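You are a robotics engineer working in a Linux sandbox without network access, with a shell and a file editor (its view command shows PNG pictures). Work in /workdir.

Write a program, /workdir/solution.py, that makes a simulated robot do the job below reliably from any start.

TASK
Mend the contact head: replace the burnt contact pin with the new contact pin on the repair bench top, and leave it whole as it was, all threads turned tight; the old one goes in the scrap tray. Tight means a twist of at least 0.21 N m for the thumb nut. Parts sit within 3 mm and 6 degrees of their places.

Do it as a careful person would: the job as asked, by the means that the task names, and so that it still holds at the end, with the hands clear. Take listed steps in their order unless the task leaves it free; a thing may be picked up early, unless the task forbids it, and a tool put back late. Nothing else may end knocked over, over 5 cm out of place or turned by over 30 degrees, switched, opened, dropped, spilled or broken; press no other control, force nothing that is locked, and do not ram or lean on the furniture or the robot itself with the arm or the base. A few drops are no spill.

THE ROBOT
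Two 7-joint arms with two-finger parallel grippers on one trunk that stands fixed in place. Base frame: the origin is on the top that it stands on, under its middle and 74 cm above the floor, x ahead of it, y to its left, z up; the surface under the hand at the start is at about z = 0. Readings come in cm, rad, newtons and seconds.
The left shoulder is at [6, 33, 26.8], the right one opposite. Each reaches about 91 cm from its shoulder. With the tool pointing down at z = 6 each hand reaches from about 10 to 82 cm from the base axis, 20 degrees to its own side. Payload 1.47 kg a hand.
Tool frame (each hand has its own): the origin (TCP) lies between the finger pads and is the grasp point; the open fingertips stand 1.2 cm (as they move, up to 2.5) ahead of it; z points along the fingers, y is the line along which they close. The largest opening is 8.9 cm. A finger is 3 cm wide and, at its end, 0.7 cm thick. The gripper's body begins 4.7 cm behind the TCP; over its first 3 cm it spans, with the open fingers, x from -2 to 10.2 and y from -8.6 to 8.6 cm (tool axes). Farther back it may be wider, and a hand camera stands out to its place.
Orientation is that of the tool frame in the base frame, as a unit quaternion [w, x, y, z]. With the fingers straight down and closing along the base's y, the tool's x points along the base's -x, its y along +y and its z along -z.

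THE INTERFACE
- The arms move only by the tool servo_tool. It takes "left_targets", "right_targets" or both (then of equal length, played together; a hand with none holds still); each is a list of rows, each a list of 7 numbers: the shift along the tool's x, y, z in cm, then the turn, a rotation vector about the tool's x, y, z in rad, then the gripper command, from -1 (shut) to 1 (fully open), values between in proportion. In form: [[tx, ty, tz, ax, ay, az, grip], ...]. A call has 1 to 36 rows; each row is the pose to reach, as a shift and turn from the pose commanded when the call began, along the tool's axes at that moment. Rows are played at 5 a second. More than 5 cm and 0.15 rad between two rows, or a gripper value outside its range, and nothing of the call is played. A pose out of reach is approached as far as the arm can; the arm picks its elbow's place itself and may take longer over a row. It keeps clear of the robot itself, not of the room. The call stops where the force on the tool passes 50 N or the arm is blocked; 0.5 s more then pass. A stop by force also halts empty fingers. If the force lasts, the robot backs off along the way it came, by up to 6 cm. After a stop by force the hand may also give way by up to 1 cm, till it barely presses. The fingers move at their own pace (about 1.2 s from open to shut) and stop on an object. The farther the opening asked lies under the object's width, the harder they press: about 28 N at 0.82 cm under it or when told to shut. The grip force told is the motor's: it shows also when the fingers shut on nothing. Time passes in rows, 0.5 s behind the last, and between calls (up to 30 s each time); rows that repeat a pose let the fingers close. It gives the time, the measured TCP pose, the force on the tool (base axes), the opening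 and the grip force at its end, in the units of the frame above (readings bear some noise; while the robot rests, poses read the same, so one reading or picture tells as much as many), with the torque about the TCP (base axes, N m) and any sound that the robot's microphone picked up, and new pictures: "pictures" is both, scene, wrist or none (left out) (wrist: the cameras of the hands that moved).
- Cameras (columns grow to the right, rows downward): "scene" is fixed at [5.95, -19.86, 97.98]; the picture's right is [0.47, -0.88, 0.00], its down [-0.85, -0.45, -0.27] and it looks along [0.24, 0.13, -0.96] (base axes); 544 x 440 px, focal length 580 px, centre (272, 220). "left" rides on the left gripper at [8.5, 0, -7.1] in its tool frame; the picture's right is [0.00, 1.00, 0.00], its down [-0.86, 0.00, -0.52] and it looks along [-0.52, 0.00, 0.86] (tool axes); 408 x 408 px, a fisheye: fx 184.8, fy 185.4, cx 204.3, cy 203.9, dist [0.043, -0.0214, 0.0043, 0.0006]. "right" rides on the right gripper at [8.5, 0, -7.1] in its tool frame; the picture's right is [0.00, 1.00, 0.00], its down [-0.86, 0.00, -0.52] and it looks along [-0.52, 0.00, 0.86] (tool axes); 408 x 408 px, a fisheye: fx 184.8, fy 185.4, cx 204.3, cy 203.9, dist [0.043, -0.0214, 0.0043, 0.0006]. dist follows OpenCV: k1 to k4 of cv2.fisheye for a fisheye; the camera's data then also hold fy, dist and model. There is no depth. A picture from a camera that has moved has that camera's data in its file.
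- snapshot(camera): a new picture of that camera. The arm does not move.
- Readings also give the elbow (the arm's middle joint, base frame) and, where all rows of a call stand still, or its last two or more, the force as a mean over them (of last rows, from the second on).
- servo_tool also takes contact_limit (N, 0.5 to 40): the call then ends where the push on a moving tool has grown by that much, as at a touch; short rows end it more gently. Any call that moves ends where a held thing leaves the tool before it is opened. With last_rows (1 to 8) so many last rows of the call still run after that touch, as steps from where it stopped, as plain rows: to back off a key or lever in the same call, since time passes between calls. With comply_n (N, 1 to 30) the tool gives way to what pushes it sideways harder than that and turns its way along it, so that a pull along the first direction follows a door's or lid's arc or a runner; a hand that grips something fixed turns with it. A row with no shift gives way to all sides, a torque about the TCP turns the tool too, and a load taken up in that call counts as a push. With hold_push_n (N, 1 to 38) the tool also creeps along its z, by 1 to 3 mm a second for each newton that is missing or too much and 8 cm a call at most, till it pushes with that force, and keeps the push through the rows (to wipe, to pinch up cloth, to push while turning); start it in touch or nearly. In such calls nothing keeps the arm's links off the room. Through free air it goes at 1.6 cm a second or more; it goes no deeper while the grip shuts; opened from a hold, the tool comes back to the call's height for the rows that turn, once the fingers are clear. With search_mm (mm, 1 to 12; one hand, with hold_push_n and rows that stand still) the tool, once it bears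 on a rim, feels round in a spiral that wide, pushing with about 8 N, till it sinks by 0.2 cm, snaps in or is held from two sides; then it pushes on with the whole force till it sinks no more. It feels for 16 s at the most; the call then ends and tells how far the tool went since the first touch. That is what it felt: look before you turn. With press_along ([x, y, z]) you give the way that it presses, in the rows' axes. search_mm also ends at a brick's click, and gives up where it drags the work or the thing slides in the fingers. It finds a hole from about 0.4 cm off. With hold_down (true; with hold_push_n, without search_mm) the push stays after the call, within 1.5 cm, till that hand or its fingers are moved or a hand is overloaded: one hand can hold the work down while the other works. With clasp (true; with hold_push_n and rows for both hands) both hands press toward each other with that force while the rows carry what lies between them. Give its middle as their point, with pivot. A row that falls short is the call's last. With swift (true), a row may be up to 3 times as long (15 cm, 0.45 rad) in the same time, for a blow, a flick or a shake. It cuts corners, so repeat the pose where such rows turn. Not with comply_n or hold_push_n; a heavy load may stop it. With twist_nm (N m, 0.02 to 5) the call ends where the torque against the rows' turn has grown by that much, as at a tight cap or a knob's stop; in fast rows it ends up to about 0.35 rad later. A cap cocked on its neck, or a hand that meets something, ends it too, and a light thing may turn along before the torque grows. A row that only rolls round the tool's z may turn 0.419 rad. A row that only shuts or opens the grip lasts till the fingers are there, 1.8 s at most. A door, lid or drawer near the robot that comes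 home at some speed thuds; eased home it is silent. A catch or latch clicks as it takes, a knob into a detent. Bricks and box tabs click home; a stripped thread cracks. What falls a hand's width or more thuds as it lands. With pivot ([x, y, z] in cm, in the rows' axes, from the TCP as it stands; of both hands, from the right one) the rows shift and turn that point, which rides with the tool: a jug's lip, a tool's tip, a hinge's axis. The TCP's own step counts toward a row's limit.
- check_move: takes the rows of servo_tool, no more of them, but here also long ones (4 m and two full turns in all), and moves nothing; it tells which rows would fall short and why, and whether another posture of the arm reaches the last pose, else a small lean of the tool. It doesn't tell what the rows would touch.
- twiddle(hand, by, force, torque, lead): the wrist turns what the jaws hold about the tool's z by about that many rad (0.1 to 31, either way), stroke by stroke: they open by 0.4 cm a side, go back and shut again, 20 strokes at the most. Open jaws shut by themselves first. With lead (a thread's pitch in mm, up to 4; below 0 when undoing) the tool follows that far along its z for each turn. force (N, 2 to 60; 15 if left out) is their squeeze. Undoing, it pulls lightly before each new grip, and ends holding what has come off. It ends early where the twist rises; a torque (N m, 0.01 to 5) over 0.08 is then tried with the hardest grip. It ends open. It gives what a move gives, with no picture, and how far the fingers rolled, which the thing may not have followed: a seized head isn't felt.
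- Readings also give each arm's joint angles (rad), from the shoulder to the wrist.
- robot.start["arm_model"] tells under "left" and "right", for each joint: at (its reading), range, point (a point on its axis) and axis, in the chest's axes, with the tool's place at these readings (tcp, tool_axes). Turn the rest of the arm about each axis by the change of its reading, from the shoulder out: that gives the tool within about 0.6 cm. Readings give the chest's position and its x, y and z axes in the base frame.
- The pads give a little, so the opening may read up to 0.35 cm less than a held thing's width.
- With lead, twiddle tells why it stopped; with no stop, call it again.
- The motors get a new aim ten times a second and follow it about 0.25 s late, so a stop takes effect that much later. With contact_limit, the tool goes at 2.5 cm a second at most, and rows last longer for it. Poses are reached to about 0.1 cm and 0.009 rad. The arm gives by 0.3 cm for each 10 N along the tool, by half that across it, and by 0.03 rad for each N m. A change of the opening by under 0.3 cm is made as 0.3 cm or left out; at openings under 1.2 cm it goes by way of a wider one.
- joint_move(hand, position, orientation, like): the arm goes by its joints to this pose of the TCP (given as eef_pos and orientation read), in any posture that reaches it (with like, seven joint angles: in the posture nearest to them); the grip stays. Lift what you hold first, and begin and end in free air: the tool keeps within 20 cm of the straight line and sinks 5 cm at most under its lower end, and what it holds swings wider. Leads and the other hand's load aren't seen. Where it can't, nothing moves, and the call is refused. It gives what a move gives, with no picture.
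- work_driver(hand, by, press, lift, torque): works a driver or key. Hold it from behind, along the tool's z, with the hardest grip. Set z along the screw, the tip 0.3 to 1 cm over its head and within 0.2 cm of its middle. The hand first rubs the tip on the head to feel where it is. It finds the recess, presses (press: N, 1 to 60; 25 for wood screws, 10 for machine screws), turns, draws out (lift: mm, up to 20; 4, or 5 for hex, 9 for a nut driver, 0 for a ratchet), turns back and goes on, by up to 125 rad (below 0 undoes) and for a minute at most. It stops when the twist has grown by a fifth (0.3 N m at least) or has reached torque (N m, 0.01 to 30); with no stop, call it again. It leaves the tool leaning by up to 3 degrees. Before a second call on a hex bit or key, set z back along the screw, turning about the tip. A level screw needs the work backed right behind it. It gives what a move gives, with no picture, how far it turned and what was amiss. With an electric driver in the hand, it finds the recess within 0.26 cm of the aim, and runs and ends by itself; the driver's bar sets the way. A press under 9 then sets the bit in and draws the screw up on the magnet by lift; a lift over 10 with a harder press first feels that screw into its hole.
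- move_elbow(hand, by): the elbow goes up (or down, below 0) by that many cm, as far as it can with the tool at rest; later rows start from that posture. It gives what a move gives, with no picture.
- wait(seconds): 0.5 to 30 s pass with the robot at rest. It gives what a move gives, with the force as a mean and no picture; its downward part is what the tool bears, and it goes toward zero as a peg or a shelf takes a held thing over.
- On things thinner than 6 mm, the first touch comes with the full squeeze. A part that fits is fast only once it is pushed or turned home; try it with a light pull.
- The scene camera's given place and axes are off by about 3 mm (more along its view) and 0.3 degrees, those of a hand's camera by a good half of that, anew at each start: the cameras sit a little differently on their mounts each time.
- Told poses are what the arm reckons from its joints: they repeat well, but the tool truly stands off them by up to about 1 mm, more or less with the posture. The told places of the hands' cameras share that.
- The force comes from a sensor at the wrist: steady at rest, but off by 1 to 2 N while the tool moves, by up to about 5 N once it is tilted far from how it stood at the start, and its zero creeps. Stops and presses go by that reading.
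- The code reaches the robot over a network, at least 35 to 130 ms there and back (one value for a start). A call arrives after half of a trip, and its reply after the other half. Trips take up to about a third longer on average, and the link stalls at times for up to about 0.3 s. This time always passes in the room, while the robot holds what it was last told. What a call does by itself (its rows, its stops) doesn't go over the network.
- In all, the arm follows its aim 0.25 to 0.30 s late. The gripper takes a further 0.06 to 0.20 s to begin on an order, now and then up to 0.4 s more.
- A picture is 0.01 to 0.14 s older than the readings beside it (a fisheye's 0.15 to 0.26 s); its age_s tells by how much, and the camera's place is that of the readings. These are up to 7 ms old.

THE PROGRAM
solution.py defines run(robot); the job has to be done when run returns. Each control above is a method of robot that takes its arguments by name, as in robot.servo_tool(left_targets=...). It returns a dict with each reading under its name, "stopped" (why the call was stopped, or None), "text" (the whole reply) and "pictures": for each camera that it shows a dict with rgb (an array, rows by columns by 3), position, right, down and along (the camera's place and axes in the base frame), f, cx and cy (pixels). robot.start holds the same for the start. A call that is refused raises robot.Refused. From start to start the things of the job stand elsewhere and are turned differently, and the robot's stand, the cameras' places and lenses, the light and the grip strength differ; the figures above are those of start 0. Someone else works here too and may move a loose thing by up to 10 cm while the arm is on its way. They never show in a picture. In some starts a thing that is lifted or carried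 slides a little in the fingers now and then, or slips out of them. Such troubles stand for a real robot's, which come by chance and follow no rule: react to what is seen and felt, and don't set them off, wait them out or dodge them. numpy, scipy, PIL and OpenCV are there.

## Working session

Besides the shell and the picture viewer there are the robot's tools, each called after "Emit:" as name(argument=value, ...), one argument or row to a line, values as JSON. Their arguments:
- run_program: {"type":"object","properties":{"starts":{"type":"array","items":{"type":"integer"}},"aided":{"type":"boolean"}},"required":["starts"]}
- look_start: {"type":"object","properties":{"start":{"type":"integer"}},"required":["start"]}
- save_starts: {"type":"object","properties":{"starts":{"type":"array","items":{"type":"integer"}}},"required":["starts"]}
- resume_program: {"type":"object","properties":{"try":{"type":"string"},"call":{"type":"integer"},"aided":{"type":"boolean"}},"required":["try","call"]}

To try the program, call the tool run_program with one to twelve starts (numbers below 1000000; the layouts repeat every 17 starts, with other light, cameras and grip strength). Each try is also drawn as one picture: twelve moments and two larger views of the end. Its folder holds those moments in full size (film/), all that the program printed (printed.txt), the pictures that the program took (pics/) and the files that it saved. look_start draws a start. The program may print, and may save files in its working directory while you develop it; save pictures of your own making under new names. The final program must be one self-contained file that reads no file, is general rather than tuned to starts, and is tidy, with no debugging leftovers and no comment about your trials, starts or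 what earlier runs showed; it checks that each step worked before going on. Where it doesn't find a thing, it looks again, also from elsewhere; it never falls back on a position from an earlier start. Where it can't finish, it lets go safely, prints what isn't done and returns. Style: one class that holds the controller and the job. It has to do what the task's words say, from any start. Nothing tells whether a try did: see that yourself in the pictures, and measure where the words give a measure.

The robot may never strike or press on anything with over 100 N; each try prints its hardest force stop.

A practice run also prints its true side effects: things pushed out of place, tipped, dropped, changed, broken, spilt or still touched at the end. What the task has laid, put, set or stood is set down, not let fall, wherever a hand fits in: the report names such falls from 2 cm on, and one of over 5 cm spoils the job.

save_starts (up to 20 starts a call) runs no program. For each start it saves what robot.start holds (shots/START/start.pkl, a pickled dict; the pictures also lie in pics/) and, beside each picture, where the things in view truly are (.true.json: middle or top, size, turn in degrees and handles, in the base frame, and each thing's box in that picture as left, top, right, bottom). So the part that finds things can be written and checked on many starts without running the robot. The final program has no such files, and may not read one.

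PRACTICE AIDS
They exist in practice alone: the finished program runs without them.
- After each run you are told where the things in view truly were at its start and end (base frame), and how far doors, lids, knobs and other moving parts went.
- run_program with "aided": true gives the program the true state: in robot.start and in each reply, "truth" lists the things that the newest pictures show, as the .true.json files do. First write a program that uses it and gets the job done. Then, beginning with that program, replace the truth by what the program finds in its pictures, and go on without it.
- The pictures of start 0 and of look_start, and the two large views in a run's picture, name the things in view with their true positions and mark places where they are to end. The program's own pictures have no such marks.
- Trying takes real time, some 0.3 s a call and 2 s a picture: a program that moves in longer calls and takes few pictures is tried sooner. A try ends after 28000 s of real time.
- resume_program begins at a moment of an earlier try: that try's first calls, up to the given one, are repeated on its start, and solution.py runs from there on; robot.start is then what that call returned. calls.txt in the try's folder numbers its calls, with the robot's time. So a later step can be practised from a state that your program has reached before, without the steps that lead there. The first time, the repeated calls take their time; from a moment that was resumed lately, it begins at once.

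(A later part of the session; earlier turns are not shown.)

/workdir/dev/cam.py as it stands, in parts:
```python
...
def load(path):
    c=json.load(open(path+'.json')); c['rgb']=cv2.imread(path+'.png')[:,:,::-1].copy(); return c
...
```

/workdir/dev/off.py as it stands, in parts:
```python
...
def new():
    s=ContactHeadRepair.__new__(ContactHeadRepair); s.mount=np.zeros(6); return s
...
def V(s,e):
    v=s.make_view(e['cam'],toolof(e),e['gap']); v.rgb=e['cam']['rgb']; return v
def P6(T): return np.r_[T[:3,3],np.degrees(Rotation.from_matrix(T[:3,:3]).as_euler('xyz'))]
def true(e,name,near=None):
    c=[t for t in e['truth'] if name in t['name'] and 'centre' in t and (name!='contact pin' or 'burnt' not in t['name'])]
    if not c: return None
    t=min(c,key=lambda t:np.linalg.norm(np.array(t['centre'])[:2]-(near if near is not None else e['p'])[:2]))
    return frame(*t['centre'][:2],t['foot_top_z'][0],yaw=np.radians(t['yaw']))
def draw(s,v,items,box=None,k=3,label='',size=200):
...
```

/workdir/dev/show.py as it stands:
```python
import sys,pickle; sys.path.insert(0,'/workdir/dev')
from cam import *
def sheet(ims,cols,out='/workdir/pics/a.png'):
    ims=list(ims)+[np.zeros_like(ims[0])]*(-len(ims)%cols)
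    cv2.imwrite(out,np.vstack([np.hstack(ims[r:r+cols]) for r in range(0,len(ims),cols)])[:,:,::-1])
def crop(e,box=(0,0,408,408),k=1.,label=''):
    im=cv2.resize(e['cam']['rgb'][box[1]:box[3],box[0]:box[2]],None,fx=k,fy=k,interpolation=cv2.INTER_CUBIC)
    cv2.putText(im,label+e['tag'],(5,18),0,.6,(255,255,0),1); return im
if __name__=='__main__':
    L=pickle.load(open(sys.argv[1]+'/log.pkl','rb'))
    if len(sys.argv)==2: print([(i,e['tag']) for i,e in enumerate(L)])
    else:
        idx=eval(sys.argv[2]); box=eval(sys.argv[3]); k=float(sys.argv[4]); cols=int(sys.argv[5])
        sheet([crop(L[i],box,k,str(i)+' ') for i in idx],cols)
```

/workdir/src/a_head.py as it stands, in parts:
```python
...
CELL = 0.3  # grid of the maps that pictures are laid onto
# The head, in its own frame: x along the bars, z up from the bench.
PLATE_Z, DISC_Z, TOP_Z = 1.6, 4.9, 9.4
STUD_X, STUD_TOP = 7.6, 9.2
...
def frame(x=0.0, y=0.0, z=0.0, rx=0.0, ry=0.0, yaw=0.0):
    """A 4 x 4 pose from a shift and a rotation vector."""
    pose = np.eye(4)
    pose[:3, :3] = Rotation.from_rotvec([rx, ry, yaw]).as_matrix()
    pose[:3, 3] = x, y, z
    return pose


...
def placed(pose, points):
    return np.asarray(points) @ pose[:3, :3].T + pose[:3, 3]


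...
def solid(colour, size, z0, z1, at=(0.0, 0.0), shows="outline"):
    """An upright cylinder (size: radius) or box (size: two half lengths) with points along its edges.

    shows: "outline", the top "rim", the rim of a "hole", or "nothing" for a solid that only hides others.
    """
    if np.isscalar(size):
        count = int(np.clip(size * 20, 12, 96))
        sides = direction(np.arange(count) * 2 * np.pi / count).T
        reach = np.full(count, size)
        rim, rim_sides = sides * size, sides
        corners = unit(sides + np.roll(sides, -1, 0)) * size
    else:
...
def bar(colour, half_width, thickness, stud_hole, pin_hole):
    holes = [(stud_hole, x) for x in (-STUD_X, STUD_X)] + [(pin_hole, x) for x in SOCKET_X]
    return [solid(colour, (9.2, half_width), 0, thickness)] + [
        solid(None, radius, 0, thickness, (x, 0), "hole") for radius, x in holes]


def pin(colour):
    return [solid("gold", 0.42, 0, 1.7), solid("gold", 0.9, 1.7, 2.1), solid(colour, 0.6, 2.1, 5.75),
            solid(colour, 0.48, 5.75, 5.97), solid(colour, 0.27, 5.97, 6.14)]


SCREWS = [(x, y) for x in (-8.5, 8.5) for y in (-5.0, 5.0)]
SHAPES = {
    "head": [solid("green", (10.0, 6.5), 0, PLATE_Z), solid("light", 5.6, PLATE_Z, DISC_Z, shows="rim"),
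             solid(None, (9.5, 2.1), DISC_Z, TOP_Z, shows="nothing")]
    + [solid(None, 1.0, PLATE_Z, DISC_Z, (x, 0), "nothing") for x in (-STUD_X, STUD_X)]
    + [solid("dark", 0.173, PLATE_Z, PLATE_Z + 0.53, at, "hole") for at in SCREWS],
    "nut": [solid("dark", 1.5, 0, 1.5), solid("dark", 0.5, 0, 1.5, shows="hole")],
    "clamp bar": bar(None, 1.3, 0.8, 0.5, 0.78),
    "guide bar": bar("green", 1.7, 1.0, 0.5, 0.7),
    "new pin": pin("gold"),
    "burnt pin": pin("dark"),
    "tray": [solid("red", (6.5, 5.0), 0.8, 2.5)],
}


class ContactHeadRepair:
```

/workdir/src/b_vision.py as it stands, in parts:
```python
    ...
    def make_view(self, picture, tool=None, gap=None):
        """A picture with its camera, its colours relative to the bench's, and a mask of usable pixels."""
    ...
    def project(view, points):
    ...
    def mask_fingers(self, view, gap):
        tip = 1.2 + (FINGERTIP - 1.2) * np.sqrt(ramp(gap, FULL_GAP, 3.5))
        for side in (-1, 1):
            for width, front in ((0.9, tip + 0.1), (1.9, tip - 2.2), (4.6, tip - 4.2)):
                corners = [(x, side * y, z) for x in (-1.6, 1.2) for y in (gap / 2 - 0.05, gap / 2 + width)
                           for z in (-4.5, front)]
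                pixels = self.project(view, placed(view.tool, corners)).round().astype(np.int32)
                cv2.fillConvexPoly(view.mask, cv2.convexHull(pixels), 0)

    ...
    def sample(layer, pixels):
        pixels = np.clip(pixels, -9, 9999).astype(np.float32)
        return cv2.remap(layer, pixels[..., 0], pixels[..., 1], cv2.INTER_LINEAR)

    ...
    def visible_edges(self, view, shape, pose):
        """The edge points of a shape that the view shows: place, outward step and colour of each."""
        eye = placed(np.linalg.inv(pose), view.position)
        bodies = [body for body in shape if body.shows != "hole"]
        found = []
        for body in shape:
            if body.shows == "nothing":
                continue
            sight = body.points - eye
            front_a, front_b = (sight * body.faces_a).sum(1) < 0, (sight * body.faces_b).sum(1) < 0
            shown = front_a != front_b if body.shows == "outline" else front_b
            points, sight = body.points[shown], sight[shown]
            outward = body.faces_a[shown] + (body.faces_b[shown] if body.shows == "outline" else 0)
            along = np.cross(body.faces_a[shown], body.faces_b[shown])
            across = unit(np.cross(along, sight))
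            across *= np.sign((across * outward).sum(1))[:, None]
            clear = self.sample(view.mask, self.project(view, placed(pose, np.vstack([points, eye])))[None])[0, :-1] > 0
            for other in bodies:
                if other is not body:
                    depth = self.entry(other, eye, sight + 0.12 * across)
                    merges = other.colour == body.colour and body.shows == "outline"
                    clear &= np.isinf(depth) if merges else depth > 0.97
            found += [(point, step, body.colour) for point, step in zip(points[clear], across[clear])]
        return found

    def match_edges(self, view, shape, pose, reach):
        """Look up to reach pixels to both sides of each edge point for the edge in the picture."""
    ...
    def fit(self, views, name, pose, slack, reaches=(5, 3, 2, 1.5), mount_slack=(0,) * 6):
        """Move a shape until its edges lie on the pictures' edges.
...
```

View /workdir/pics/a.png

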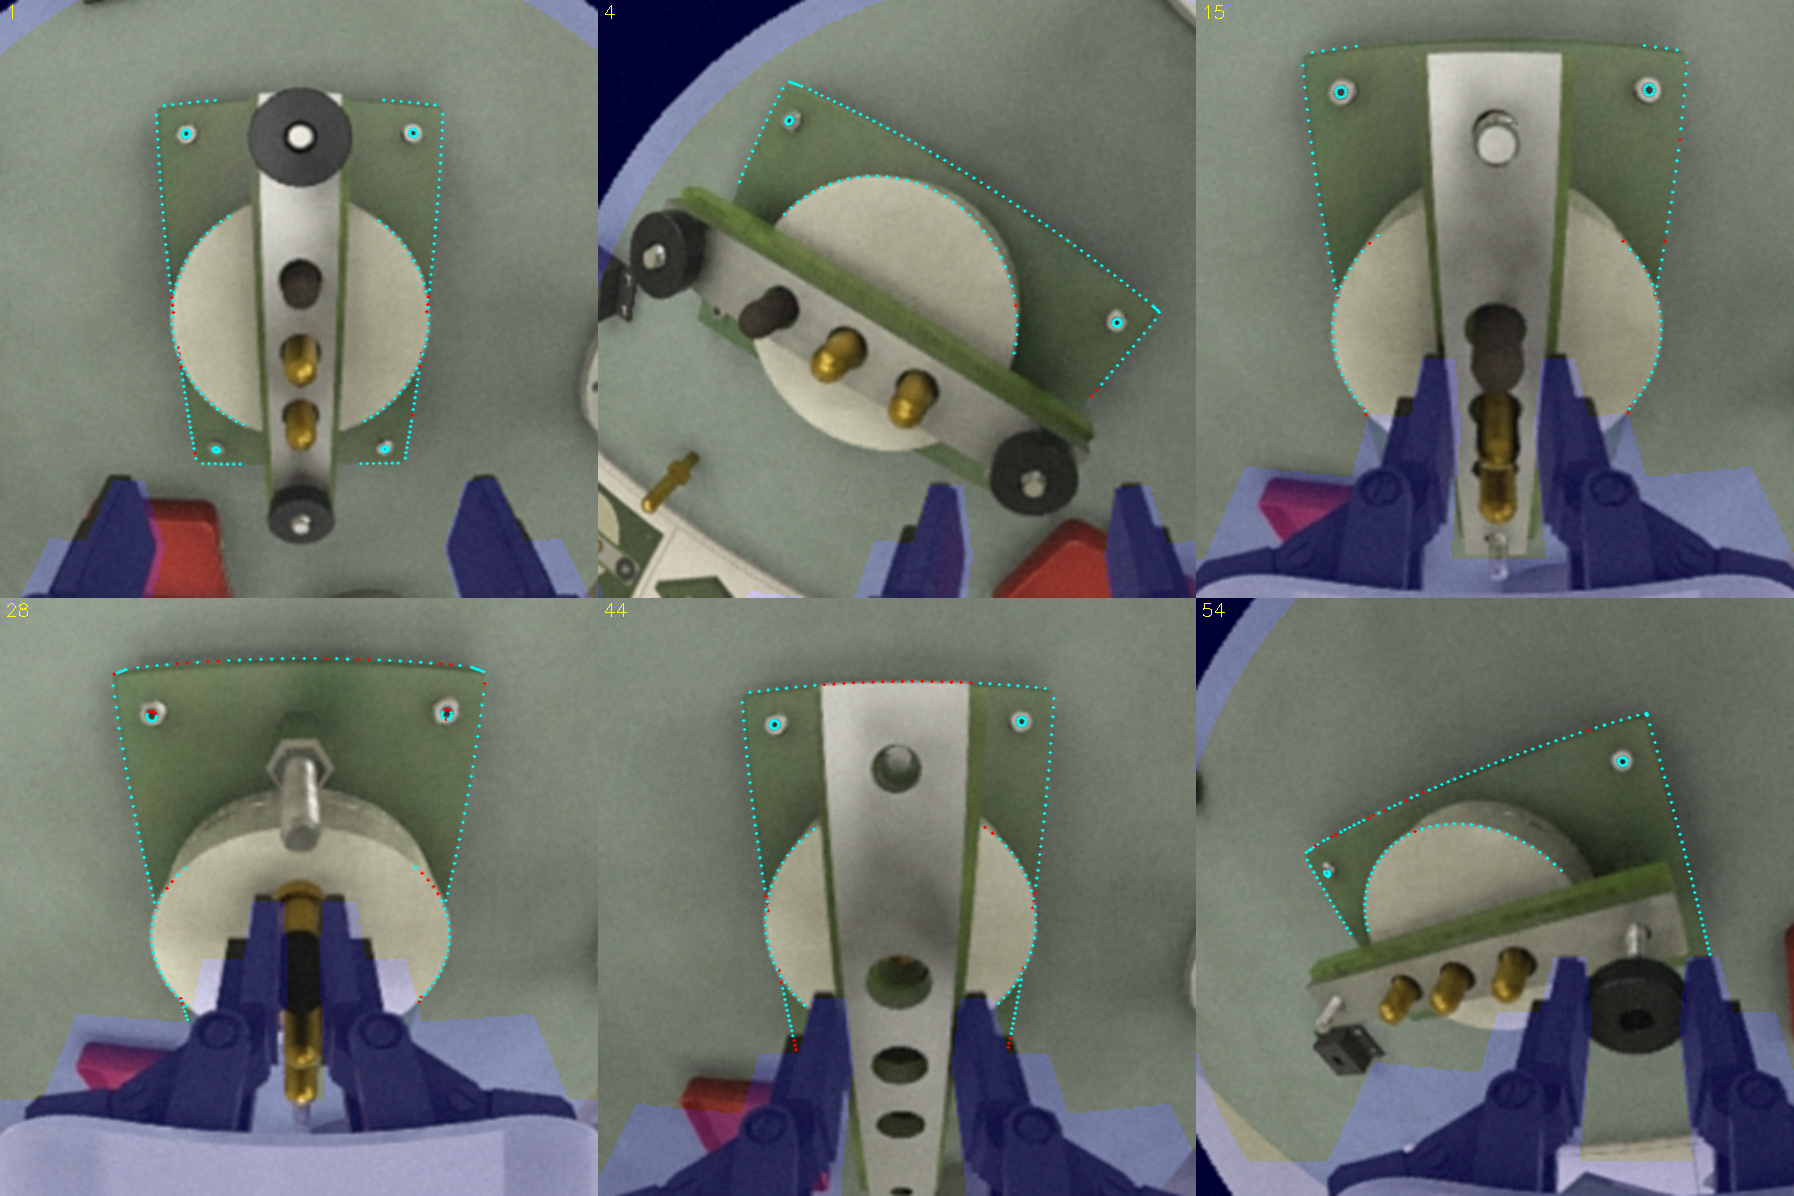

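```bash
cd /workdir; python3 - <<'E'
import re
p='src/a_head.py'; s=open(p).read()
s=s.replace('''    shows: "outline", the top "rim", the rim of a "hole", or "nothing" for a solid that only hides others.''','''    shows tells which edges a picture can be trusted for: the whole "outline", its upper part (the "skyline"),
    the top "rim", the rim of a "hole", or "nothing" for a solid that only hides others.''')
s=s.replace('solid("green", (10.0, 6.5), 0, PLATE_Z)','solid("green", (10.0, 6.5), 0, PLATE_Z, shows="skyline")')
open(p,'w').write(s)
p='src/b_vision.py'; s=open(p).read()
s=s.replace('''shown = front_a != front_b if body.shows == "outline" else front_b''','''shown = front_a != front_b if body.shows in ("outline", "skyline") else front_b''')
s=s.replace('((0.9, tip + 0.1), (1.9, tip - 2.2), (4.6, tip - 4.2))','((1.0, tip + 0.3), (1.6, tip - 1.4), (3.0, tip - 4.2))')
open(p,'w').write(s)
E
cat > /tmp/t.py <<'E'
exec(open('/workdir/dev/off.py').read())
L=pickle.load(open('runs/011_start0/log.pkl','rb')); s=new()
vs=[V(s,L[i]) for i in (1,2,3)]
H,q=s.fit(vs,'head',frame(26,-17.8,yaw=-np.pi/4),(1,1,0,0,0,.1),(5,3,2,1.5,1.5),(.17,.17,.17,.003,.003,.003)); print(P6(H),q,s.mount[:3],np.degrees(s.mount[3:]))
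def local(i):
    v=V(s,L[i]); T,q=s.fit([v],'head',H,(1,1,.3,0,0,.1)); v.T=T; I=np.linalg.inv(T); v.position=placed(I,v.position); v.axes=v.axes@T[:3,:3]; return v
A=[local(i) for i in (1,2,3,4,5,9,10,14,15,59,67)]; B=[local(i) for i in (24,25,26,27,28,30,33,34,39,41)]
print([P6(v.T)[[0,1,2,5]] for v in B])
hid=[b for b in SHAPES['head'] if b.shows=='nothing']; disc=solid(None,5.6,PLATE_Z,DISC_Z,shows='nothing')
def test(label,vs,shape,T,sl=(1,1,1,0,0,0)):
    SHAPES['x']=shape; T,q=s.fit(vs,'x',T,sl,(3,2,1.5,1.5)); r=[]
    for v in vs:
        m=s.match_edges(v,shape,T,2)
        if len(m.points)==0: continue
        e=((m.pixels-s.project(v,placed(T,m.points)))*m.normals).sum(1)*np.linalg.norm(placed(T,m.points)-v.position,axis=1)/185; r+=list(e[m.weight>.3])
    print(label,P6(T)[[0,1,2,5]],round(q,2),'size err %.3f'%np.median(r),len(r))
test('disc',A+B,[SHAPES['head'][1]]+hid,frame())
test('plate',A+B,[SHAPES['head'][0],disc]+hid,frame())
test('screws',A+B,SHAPES['head'][5:]+[disc]+hid,frame())
for x in(-7.6,7.6):
    test('nut',A[:3]+([A[3],A[4]] if x<0 else A[3:7]),[solid('dark',1.5,0,1.5)],frame(x,0,7.4))
    test('stud',A[:3]+B[:3]+A[7:9],[solid('light',.4,5,9.2,shows='skyline')],frame(x,0,0))
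test('socket',[B[5],B[6],B[7]],[solid('dark',.5,3,DISC_Z,shows='hole')],frame(2.8,0,0))
test('clamp',A[:9],[solid(None,(9.2,1.3),0,.8,shows='rim')],frame(0,0,6.6),(1,1,1,0,0,.1))
C=[local(i) for i in (25,33)]
test('pin body',C,[solid('gold',.6,2.6,5.2,shows='outline')],frame(0,0,3.2),(1,1,0,0,0,0))
# on bench
vs=[V(s,L[i]) for i in (23,42)]
T,q=s.fit(vs,'clamp bar',true(L[23],'clamp'),(1,1,.3,0,0,.1)); print(P6(T),q,P6(true(L[23],'clamp')))
for r,xs in((.5,(-7.6,7.6)),(.78,(-2.8,0,2.8))): test('holes',vs,[solid(None,r,0,.8,(x,0),'hole') for x in xs],T,(1,1,0,0,0,.1))
ims=[]
for i,name,tn,sl in [(35,'new pin','contact pin',(1,1,0,0,0,0)),(36,'new pin','contact pin',(1,1,0,0,0,0)),(38,'new pin','contact pin',(1,1,0,0,0,0)),(39,'new pin','contact pin',(1,1,0,0,0,0)),(14,'new pin','contact pin',(1,1,0,0,0,0)),(30,'burnt pin','burnt',(1,1,0,0,0,0)),(8,'nut','nut',(1,1,0,0,0,0)),(7,'nut','nut',(1,1,0,0,0,0)),(54,'nut','nut',(1,1,0,0,0,0)),(32,'burnt pin','burnt',(1,1,0,0,0,0)),(44,'clamp bar','clamp',(1,1,.3,0,0,.1)),(4,'nut','nut',(1,1,0,0,0,0))]:
    v=V(s,L[i]); T0=true(L[i],tn,np.array([45,-11]) if i==14 else None); T,q=s.fit([v],name,T0,sl); print(i,name,P6(T)[[0,1,2,5]],round(q,2),P6(T0)[[0,1,2,5]],L[i]['p']); ims.append(draw(s,v,[(name,T@frame())],size=100 if 'bar' not in name else 250,k=4.5 if 'bar' not in name else 1.8,label=str(i)))
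sheet(ims,4)
E
python3 /tmp/t.py
```

```text
[ 26.151 -17.798   0.      0.      0.    -44.991] 0.9381625441696113 [-0.017 -0.108 -0.113] [-0.03   0.04   0.024]
[array([ 26.024, -17.791,   0.016, -44.37 ]), array([ 26.026, -17.772,   0.004, -44.295]), array([ 26.017, -17.796,   0.001, -44.273]), array([ 26.045, -17.802,   0.012, -44.417]), array([ 26.037, -17.8  ,   0.01 , -44.464]), array([ 26.04 , -17.805,   0.044, -44.371]), array([ 26.029, -17.816,  -0.026, -44.324]), array([ 26.008, -17.808,   0.003, -44.326]), array([ 26.005, -17.801,  -0.036, -44.43 ]), array([ 26.044, -17.811,  -0.003, -44.369])]
disc [0.004 0.001 0.027 0.   ] 0.98 size err 0.002 1028
plate [-0.    -0.003 -0.025  0.   ] 0.87 size err 0.000 1262
screws [-0.002  0.002 -0.023  0.   ] 1.0 size err -0.004 556
nut [-7.593  0.009  7.255  0.   ] 0.74 size err -0.006 160
stud [-7.486 -0.003 -0.144  0.   ] 0.61 size err -0.020 49
nut [ 7.586 -0.005  7.25   0.   ] 0.71 size err -0.003 207
stud [ 7.629 -0.101 -0.32   0.   ] 0.51 size err -0.020 37
socket [ 2.787 -0.009  0.01   0.   ] 1.0 size err -0.008 36
clamp [-0.01   0.003  6.545 -0.019] 0.79 size err 0.006 794
pin body [-0.039 -0.134  3.2    0.   ] 0.56 size err -0.001 49
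[ 48.758 -47.479   0.93    0.      0.     45.153] 0.8988439306358381 [ 48.6 -47.5   1.    0.    0.   45. ]
holes [ 48.692 -47.517   0.93   45.161] 0.44 size err -0.094 48
holes [ 48.758 -47.475   0.93   45.058] 0.98 size err -0.036 90
35 new pin [ 45.608 -11.536   0.    -67.   ] 0.68 [ 45.5 -11.5   0.  -67. ] [45.44, -11.47, 11.0]
36 new pin [ 45.584 -11.522   0.    -67.   ] 0.61 [ 45.5 -11.5   0.  -67. ] [45.45, -11.47, 5.79]
38 new pin [ 45.56  -11.461   4.2   -67.   ] 0.64 [ 45.5 -11.5   4.2 -67. ] [45.44, -11.48, 10.01]
39 new pin [ 28.076 -19.832   5.8   -67.   ] 0.52 [ 28.  -19.9   5.8 -67. ] [27.94, -19.82, 11.54]
14 new pin [ 45.542 -11.503   0.    -67.   ] 0.77 [ 45.5 -11.5   0.  -67. ] [26.02, -17.79, 13.03]
30 burnt pin [ 28.026 -19.743  10.7   -44.   ] 0.44 [ 27.9 -19.8  10.7 -44. ] [27.9, -19.8, 16.49]
8 nut [ 34.843 -37.355   0.    160.   ] 0.7 [ 34.6 -37.5   0.  160. ] [34.49, -37.58, 8.69]
7 nut [ 34.8   -37.338   1.3   160.   ] 0.42 [ 34.6 -37.4   1.3 160. ] [34.43, -37.59, 4.02]
54 nut [ 20.424 -12.569  10.2   -39.   ] 0.52 [ 20.5 -12.5  10.2 -39. ] [20.65, -12.44, 12.82]
32 burnt pin [ 19.152   4.789   0.4   162.   ] 0.81 [ 19.    4.8   0.4 162. ] [18.87, 4.85, 14.19]
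44 clamp bar [ 26.082 -17.799  11.102 -44.403] 0.91 [ 26.  -17.8  11.2 -44. ] [25.96, -17.81, 12.89]
4 nut [ 20.8   -12.203   7.4   -45.   ] 0.48 [ 20.6 -12.4   7.4 -45. ] [20.62, -12.43, 13.01]
```

View /workdir/pics/a.png

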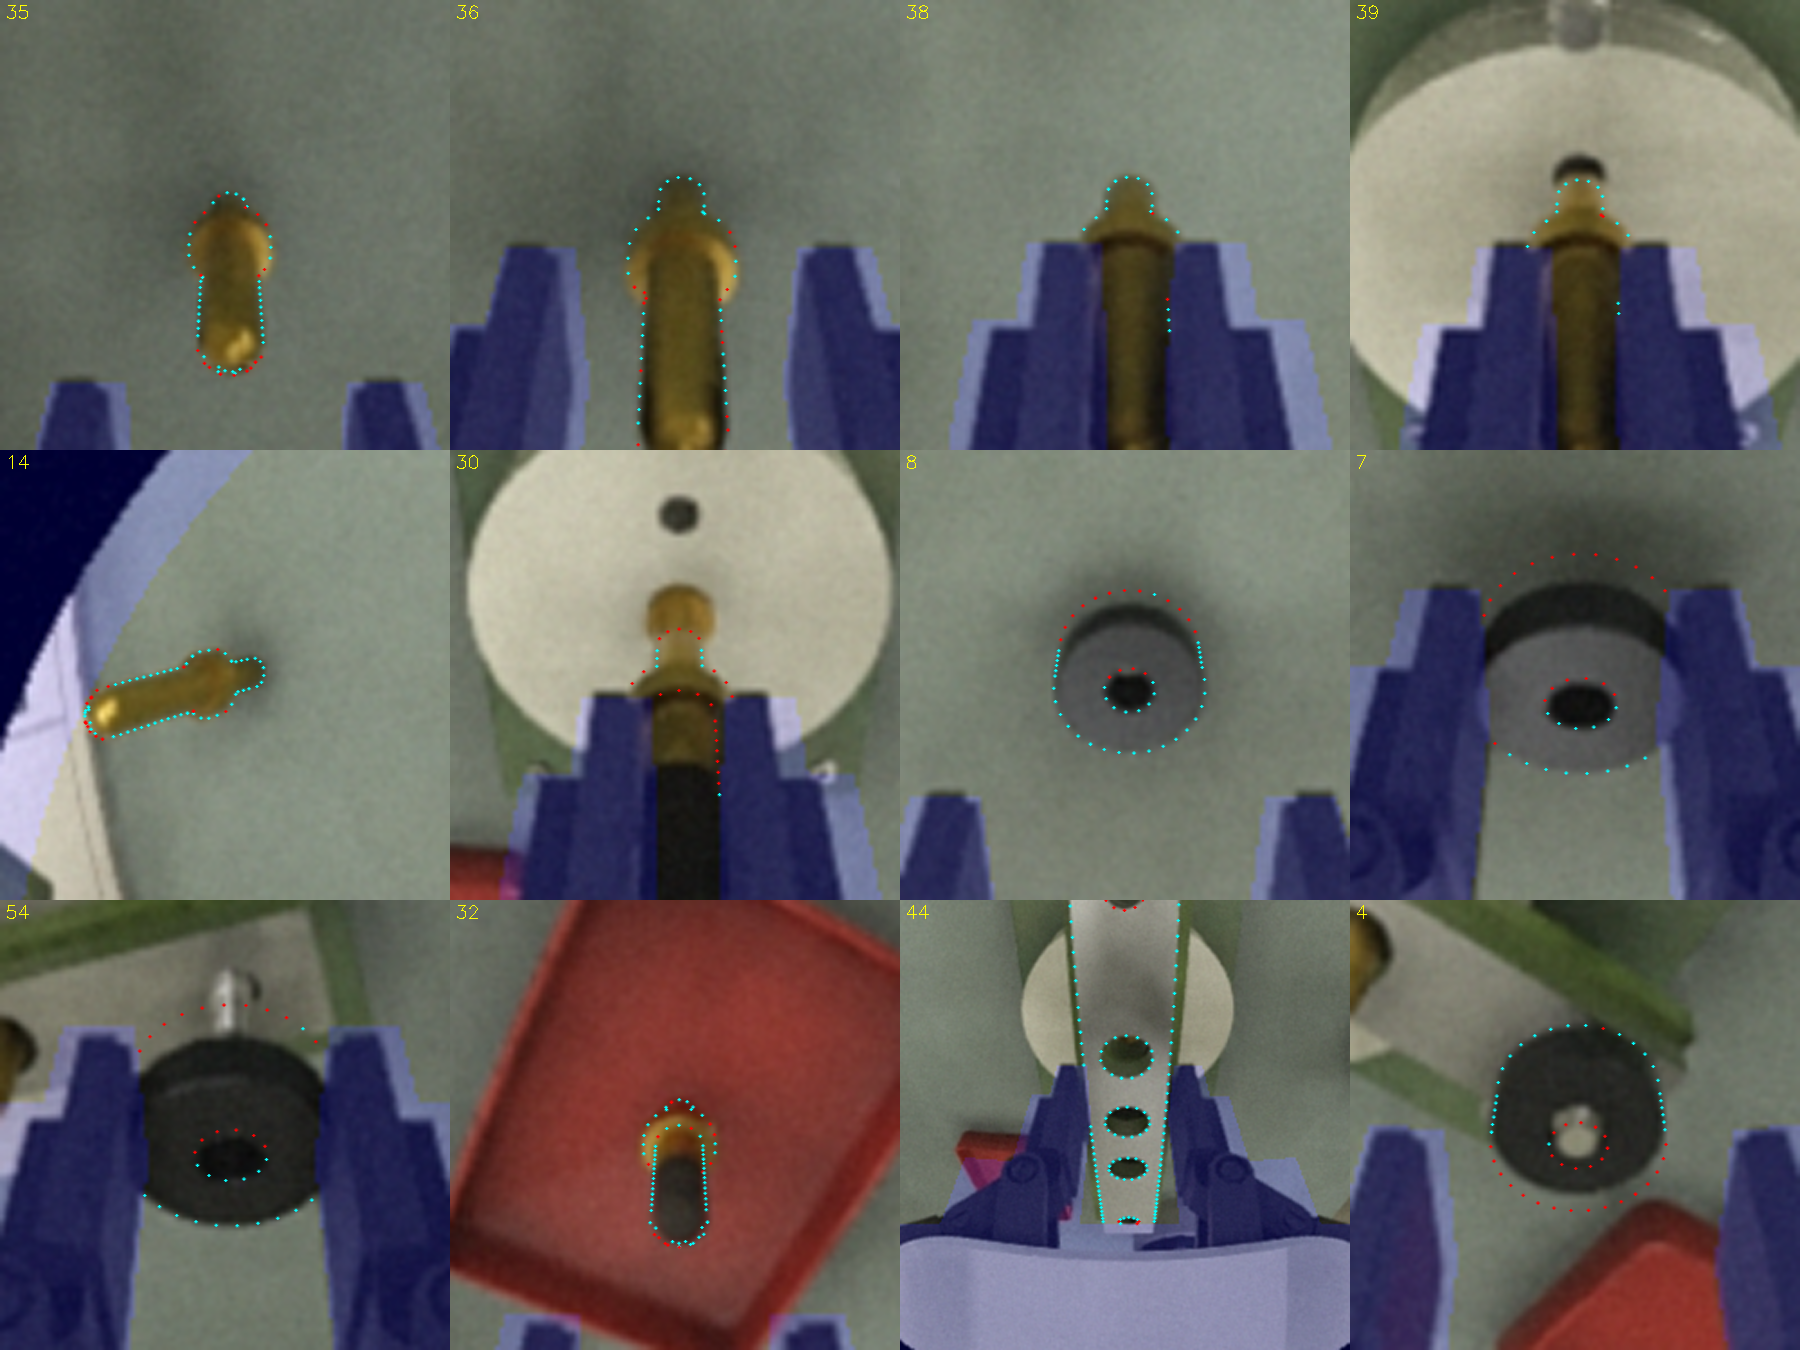

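```bash
cd /workdir; sed -i 's/PLATE_Z, DISC_Z, TOP_Z = 1.6, 4.9, 9.4/PLATE_Z, DISC_Z, TOP_Z = 1.63, 5.0, 9.4/; s/PLATE_Z + 0.53/PLATE_Z + 0.54/' src/a_head.py
cat > /tmp/t.py <<'E'
exec(open('/workdir/dev/off.py').read())
from scipy.optimize import minimize
L=pickle.load(open('runs/011_start0/log.pkl','rb')); s=new()
vs=[V(s,L[i]) for i in (1,2,3)]
H,q=s.fit(vs,'head',frame(26,-17.8,yaw=-np.pi/4),(1,1,0,0,0,.1),(5,3,2,1.5,1.5),(.17,.17,.17,.003,.003,.003)); print(P6(H),q,s.mount[:3],np.degrees(s.mount[3:]))
def local(i):
    v=V(s,L[i]); T,q=s.fit([v],'head',H,(1,1,.3,0,0,.1)); v.T=T; I=np.linalg.inv(T); v.position=placed(I,v.position); v.axes=v.axes@T[:3,:3]; return v
A=[local(i) for i in (1,2,3,4,5,9,10,14,15,59,67)]
def cost(shape,sets):
    SHAPES['x']=shape; r=[]
    for vs,T,sl in sets:
        if any(sl): T,q=s.fit(vs,'x',T,sl,(3,2,1.5))
        for v in vs:
            m=s.match_edges(v,shape,T,2)
            e=((m.pixels-s.project(v,placed(T,m.points)))*m.normals).sum(1); r+=list(np.where(m.weight>.2,np.log1p((np.minimum(np.abs(e),2)/.4)**2),3))
    return np.mean(r)
def desc(mk,x,sets,steps=(.1,.04,.015)):
    x=np.array(x,float); c=cost(mk(x),sets)
    for st in steps:
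        go=True
        while go:
            go=False
            for k in range(len(x)):
                for d in(-st,st):
                    y=x.copy(); y[k]+=d; cy=cost(mk(y),sets)
                    if cy<c-1e-3: x,c,go=y,cy,True
    print(x,round(c,3)); return x
Z=(0,)*6; XY=(1,1,0,0,0,0)
nutsets=[(A[:5],frame(-7.6,0,7.4),Z),(A[:7],frame(7.6,0,7.4),Z)]
desc(lambda x:[solid('dark',x[0],x[1],x[2])],[1.5,.6,1.5],nutsets)
vb=[V(s,L[i]) for i in (8,52,53)]
desc(lambda x:[solid('dark',x[0],x[1],x[2]),solid('dark',x[3],0,x[2],shows='hole')],[1.5,.6,1.5,.44],[([v],true(L[8],'nut'),XY) for v in vb])
vp=[V(s,L[i]) for i in (35,36,14,15,20,28,1,24,26,34)]
def mk(x): return [solid("gold",x[0],0,x[1]),solid("gold",x[2],x[1],x[3]),solid("gold",.6,x[3],x[4]),solid("gold",.47,x[4],x[5]),solid("gold",.26,x[5],x[6])]
desc(mk,[.42,1.8,.9,2.3,5.6,5.97,6.14],[([v],frame(45.6,-11.5,0),XY) for v in vp])
ims=[]
for i,c in ((9,(94,118)),(42,(64,225)),(22,(45,245)),(31,(75,315)),(8,(20,145)),(52,(20,145)),(14,(42,122)),(20,(20,128))):
    x0,y0=max(0,c[0]-30),c[1]-30; ims.append(cv2.resize(np.clip(L[i]['cam']['rgb'][y0:y0+60,x0:x0+60]*1.5,0,255).astype(np.uint8),None,fx=6,fy=6,interpolation=cv2.INTER_CUBIC))
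sheet(ims,4)
E
time python3 /tmp/t.py
```

```text
[ 26.153 -17.799   0.      0.      0.    -44.99 ] 0.9451327433628318 [-0.02  -0.069 -0.166] [-0.045  0.03   0.018]
[1.5  0.54 1.4 ] 0.496
[1.485 0.585 1.515 0.455] 0.557
[0.42  1.685 0.86  2.315 5.44  5.87  6.04 ] 0.498
real	0m12.665s
user	0m12.512s
sys	0m0.293s
```

View /workdir/pics/a.png

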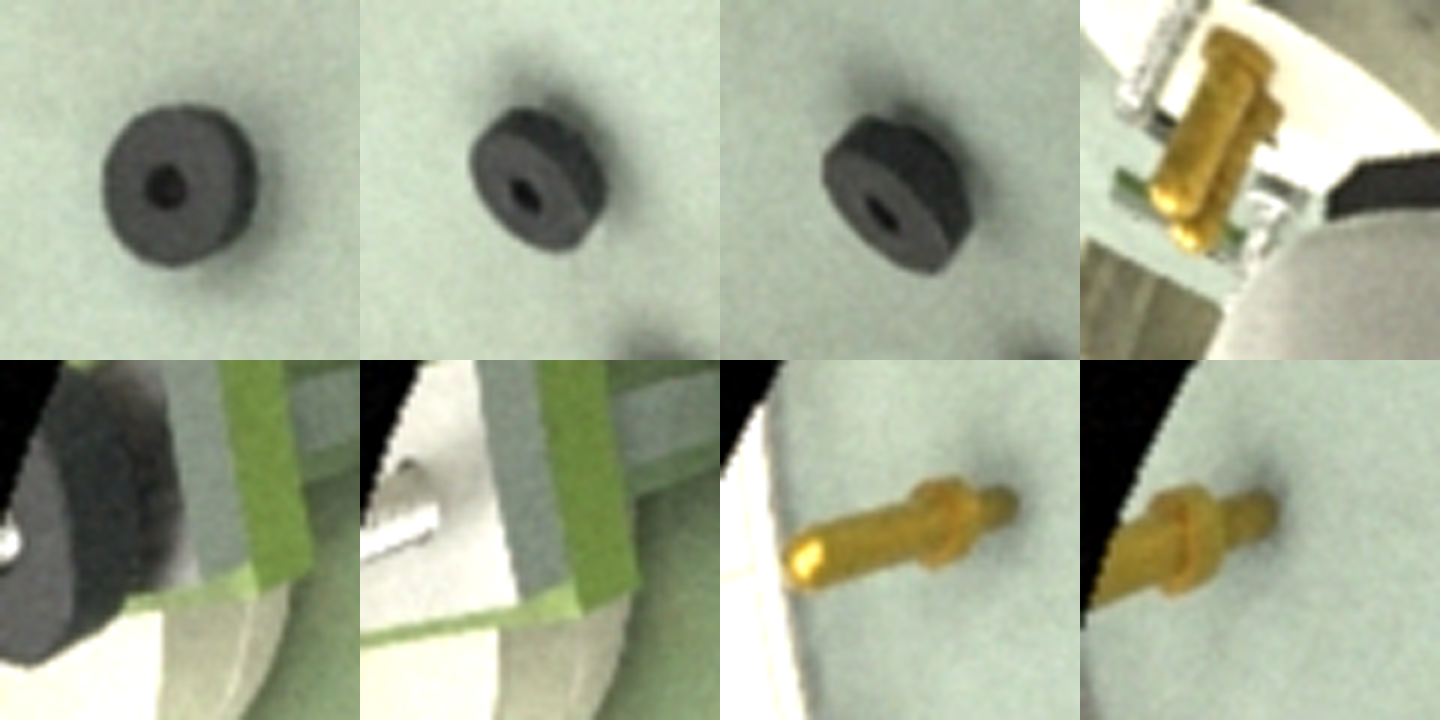

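```bash
cd /workdir; python3 - <<'E'
p='src/a_head.py'; s=open(p).read()
a=s.index('def pin(colour)'); b=s.index('class ContactHeadRepair')
s=s[:a]+'''def pin(colour):
    return [solid("gold", 0.42, 0, 1.75), solid("gold", 0.87, 1.75, 2.3), solid("gold", 0.6, 2.3, 3.7),
            solid(colour, 0.6, 3.7, 5.5), solid(colour, 0.47, 5.5, 5.9), solid(colour, 0.26, 5.9, 6.08)]


def patch(material, z, weight, band, half=(0.0, 0.0), x=0.0):
    """A level area that should (or, with a weight below zero, should not) look like a material.

    It is made of the points whose distance from a rectangle round (x, 0) lies within band.
    """
    return SimpleNamespace(material=material, z=z, weight=weight, band=band, half=half, x=x)


SCREWS = [(x, y) for x in (-8.5, 8.5) for y in (-5.0, 5.0)]
SHAPES = {
    "head": [solid("green", (10.0, 6.5), 0, PLATE_Z, shows="skyline"),
             solid("light", 5.6, PLATE_Z, DISC_Z, shows="rim"),
             solid(None, (9.5, 2.1), DISC_Z, TOP_Z, shows="nothing")]
    + [solid(None, 1.0, PLATE_Z, DISC_Z, (x, 0), "nothing") for x in (-STUD_X, STUD_X)]
    + [solid("dark", 0.173, PLATE_Z, PLATE_Z + 0.54, at, "hole") for at in SCREWS],
    "nut": [solid("dark", 1.5, 0.56, 1.47), solid("dark", 0.455, 0, 1.47, shows="hole")],
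    "clamp bar": bar(None, 1.3, 0.8, 0.47, 0.745),
    "guide bar": bar("green", 1.7, 1.0, 0.47, 0.68),
    "new pin": pin("gold"),
    "burnt pin": pin("dark"),
    "tray": [solid("red", (6.5, 5.0), 0.8, 2.5)],
}
PATCHES = {
    "head": [patch("green", PLATE_Z, 0.35, (0.01, 1.3), (8.5, 5.0)), patch("bench", 1.0, 0.2, (0.8, 2.5), (10.0, 6.5)),
             patch("light", DISC_Z, 0.45, (2.5, 5.2)), patch("light", DISC_Z, -0.3, (6.3, 7.5)),
             patch("gold", 8.0, 0.3, (0, 0.6), (2.8, 0.0))],
    "nut": [patch("dark", 1.2, 1.0, (0, 1.3)), patch("dark", 1.2, -1.0, (2.1, 2.8))],
    "clamp bar": [patch("steel", 0.8, 1.2, (0, 0.01), (9.0, 1.1)), patch("steel", 0.8, -1.0, (0.6, 1.6), (9.2, 1.3))],
    "guide bar": [patch("green", 0.8, 1.1, (0, 0.01), (9.0, 1.5)), patch("green", 0.8, -1.0, (0.7, 1.7), (9.2, 1.7))],
    "new pin": [patch("gold", 2.0, 0.35, (0, 0.7)), patch("gold", 3.8, 0.35, (0, 0.45)), patch("gold", 5.6, 0.3, (0, 0.4)),
                patch("gold", 8.5, -0.3, (0, 0.4)), patch("light", 3.0, -0.7, (1.3, 2.5))],
    "tray": [patch("red", 1.5, 1.0, (0, 0.01), (6.2, 4.7)), patch("red", 1.5, -1.0, (0.9, 2.0), (6.5, 5.0))],
}


'''+s[b:]
open(p,'w').write(s)
E
cat > src/c_search.py <<'E'
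    # ------------------------------------------------------------------ searching

    @staticmethod
    def grid(centre, radius):
        steps = np.arange(-round(radius / CELL), round(radius / CELL) + 1) * CELL
        return np.stack(np.meshgrid(steps, steps), -1) + centre

    def evidence(self, views, material, grid, z):
        """For each view and cell of a level grid: how much it looks like the material, NaN if unseen."""
        layers = []
        for view in views:
            pixels = self.project(view, np.dstack([grid, np.full(grid.shape[:2], z)]))
            layers.append(np.where(self.sample(view.mask, pixels) > 0, self.sample(view.classes[material], pixels), np.nan))
        return np.array(layers)

    def search(self, views, patches, centre, radius, z=0.0, count=3, shun=()):
        """The likeliest places and turns of a thing, best first, as (score, pose); shun lists circles to leave out."""
        span = max(np.hypot(p.half[0] + abs(p.x), p.half[1]) + p.band[1] for p in patches)
        grid, local = self.grid(centre, radius + span), self.grid((0.0, 0.0), span)
        layers = []
        for area in patches:
            seen = self.evidence(views, area.material, grid, z + area.z)
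            layers.append((np.nansum(seen, 0) / np.maximum(np.isfinite(seen).sum(0), 1)).astype(np.float32))
        turns = [0.0]
        if any(any(area.half) or area.x for area in patches):
            turns = np.arange(0, 2 * np.pi if any(area.x for area in patches) else np.pi, np.pi / 36)
        scores = np.zeros((len(turns), *grid.shape[:2]), np.float32)
        for score, yaw in zip(scores, turns):
            turned = local @ frame(yaw=yaw)[:2, :2]
            for area, layer in zip(patches, layers):
                distance = np.linalg.norm(np.maximum(np.abs(turned - (area.x, 0)) - area.half, 0), axis=2)
                kernel = ((distance >= area.band[0]) & (distance <= area.band[1])).astype(np.float32)
                score += area.weight * cv2.filter2D(layer, -1, kernel / kernel.sum())
        best = np.where(np.linalg.norm(grid - centre, axis=2) <= radius, scores.max(0), -1)
        for middle, reach in shun:
            best[np.linalg.norm(grid - middle, axis=2) < reach] = -1
        found = []
        for _ in range(count):
            row, column = np.unravel_index(best.argmax(), best.shape)
            found.append((best[row, column], frame(*grid[row, column], z, yaw=turns[scores[:, row, column].argmax()])))
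            best[np.linalg.norm(grid - grid[row, column], axis=2) < max(2.0, span / 2)] = -1
        return found

E
cat > /tmp/t.py <<'E'
exec(open('/workdir/dev/off.py').read())
s=new(); ims=[]
for i in range(17):
    st=pickle.load(open(f'shots/{i}/start.pkl','rb')); T=json.load(open(f'shots/{i}/pics/000_scene.true.json'))['things']; h=[t for t in T if 'body' in t['name']][0]
    v=s.make_view(st['pictures']['scene']); v.rgb=st['pictures']['scene']['rgb']
    t=time.time(); f=s.search([v],PATCHES['head'],(28,0),38)
    out=[]
    for sc,P in f[:2]:
        Q,q=s.fit([v],'head',P,(1,1,0,0,0,.1)); out+=[round(float(sc),2),round(q,2),P6(Q)[[0,1,5]].round(1)]
    print(i,h['centre'][:2],h['yaw'],*out,round(time.time()-t,1))
    if i in(1,9,11,16):
        c=v.classes; ims.append(cv2.resize((np.clip(c['bench'][...,None]*[0,0,.6]+c['green'][...,None]*[0,1,0]+c['light'][...,None]*[.7,.7,.5]+c['gold'][...,None]*[1,.7,0]+c['red'][...,None]*[1,0,0]+c['dark'][...,None]*[.5,0,.5],0,1)*255).astype(np.uint8),(504,408)))
L=pickle.load(open('runs/011_start0/log.pkl','rb'))
for i in (0,14,23,35,31):
    v=V(s,L[i]); c=v.classes; im=(np.clip(c['bench'][...,None]*[0,0,.6]+c['green'][...,None]*[0,1,0]+c['light'][...,None]*[.7,.7,.5]+c['gold'][...,None]*[1,.7,0]+c['red'][...,None]*[1,0,0]+c['dark'][...,None]*[.5,0,.5],0,1)*255).astype(np.uint8); ims.append(np.pad(im,((0,0),(48,48),(0,0))))
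sheet(ims,3)
for name,idx,z in(('new pin',[0],0),('new pin',[0,1,3],0),('new pin',[35],0),('tray',[0],0),('head',[0],0),('nut',[9],0),('nut',[52],0),('nut',[27,30,33],0),('clamp bar',[23],1)):
    vs=[V(s,L[i]) for i in idx]; print(name,idx,[(round(float(sc),2),P6(P)[[0,1,5]].round(1).tolist(),round(s.fit(vs,name,P,(1,1,0,0,0,.1))[1],2)) for sc,P in s.search(vs,PATCHES[name],(28,-17),42,z)])
E
time python3 /tmp/t.py
```

```text
0 [26.0, -17.8] -45.0 0.88 0.97 [ 26.  -17.9 135.2] 0.4 0.17 [43.3 16.2 53.3] 1.0
1 [26.0, -17.8] -45.0 0.76 0.97 [ 26.6 -17.5 135.1] 0.37 0.26 [ 21.2 -22.1 127.5] 1.0
2 [20.8, 14.0] -90.0 0.86 0.93 [20.7 14.8 90. ] 0.45 0.23 [  5.1 -30.7  27.6] 1.0
3 [20.8, 14.0] -90.0 0.86 0.95 [20.6 14.2 90.4] 0.46 0.17 [  5.7 -30.8  14. ] 1.0
4 [24.6, 16.4] -135.0 0.81 0.98 [24.8 16.1 45. ] 0.38 0.28 [52.3 -5.5 71. ] 0.9
5 [26.0, -17.8] -45.0 0.9 0.94 [ 26.5 -17.4 135. ] 0.39 0.14 [  1.4 -20.9  52.4] 0.9
6 [20.8, 14.0] -90.0 0.85 0.94 [20.7 14.4 90.4] 0.43 0.07 [  5.  -31.1  26.3] 0.9
7 [18.9, -10.8] -45.0 0.81 0.89 [ 18.8 -10.7 134.9] 0.39 0.1 [ 28.5 -19.2 161.5] 1.0
8 [15.8, 9.0] -90.0 0.84 0.97 [16.2  8.3 89.8] 0.44 0.15 [  5.7 -31.7  12.6] 0.9
9 [26.0, -17.8] -45.0 0.77 0.8 [ 25.2 -17.4 135.1] 0.48 0.21 [  5.8  29.5 172. ] 1.0
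10 [26.0, -17.8] -45.0 0.82 1.0 [ 26.6 -17.2 135. ] 0.41 0.16 [ 36.4 -37.7  16.1] 1.0
11 [19.0, -10.7] -45.0 0.64 0.75 [ 19.5 -11.4 135. ] 0.42 0.2 [ 23.2 -24.  172.4] 1.0
12 [26.0, -17.8] -45.0 0.67 0.76 [ 25.2 -18.2 135.2] 0.4 0.24 [ 47.4  -0.6 157.8] 1.0
13 [20.8, 14.0] -90.0 0.85 0.94 [21.2 14.3 89.9] 0.5 0.3 [  6.2 -30.5 154.9] 1.0
14 [26.0, -17.8] -45.0 0.82 0.87 [ 25.9 -17.6 134.9] 0.53 0.29 [ 6.  31.  43.7] 1.0
15 [20.8, -6.0] -90.0 0.83 0.97 [20.8 -6.3 90. ] 0.41 0.23 [ 54.9 -13.8 123.8] 0.9
16 [20.8, -6.0] -90.0 0.79 1.0 [20.5 -5.5 90. ] 0.4 0.33 [ 56.1  11.6 153.3] 1.0
new pin [0] [(0.88, [45.4, -11.6, 0.0], 0.97), (0.33, [46.9, -10.1, 0.0], 0.91), (0.31, [43.9, -13.1, 0.0], 0.53)]
new pin [0, 1, 3] [(0.93, [45.4, -11.6, 0.0], 0.64), (0.34, [43.6, -12.5, 0.0], 0.51), (0.31, [46.9, -10.1, 0.0], 0.27)]
new pin [35] [(0.98, [45.4, -11.3, 0.0], 0.84), (0.98, [13.6, -15.2, 0.0], 0.51), (0.9, [15.7, -15.2, 0.0], 0.53)]
tray [0] [(1.0, [19.3, 5.2, 135.0], 0.68), (0.46, [22.6, 1.3, 130.0], 0.43), (0.45, [16.0, 9.1, 130.0], 0.19)]
head [0] [(0.84, [26.2, -17.6, 135.0], 0.9), (0.37, [8.8, -32.3, 165.0], 0.37), (0.36, [59.2, 5.8, 0.0], 0.34)]
nut [9] [(0.97, [34.6, -37.1, 0.0], 1.0), (0.79, [29.5, -14.0, 0.0], 0.33), (0.67, [34.0, -20.3, 0.0], 0.25)]
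nut [52] [(1.0, [34.6, -37.7, 0.0], 1.0), (0.99, [30.1, -42.2, 0.0], 1.0), (0.61, [46.0, -27.2, 0.0], 0.23)]
nut [27, 30, 33] [(0.97, [34.6, -37.1, 0.0], 0.91), (0.95, [29.8, -42.2, 0.0], 0.95), (0.64, [44.8, -24.5, 0.0], 0.31)]
clamp bar [23] [(1.05, [48.7, -47.6, 45.0], 0.94), (0.67, [44.8, -51.5, 45.0], 0.53), (0.65, [52.6, -43.7, 45.0], 0.48)]
real	0m20.939s
user	0m20.900s
sys	0m0.240s
```

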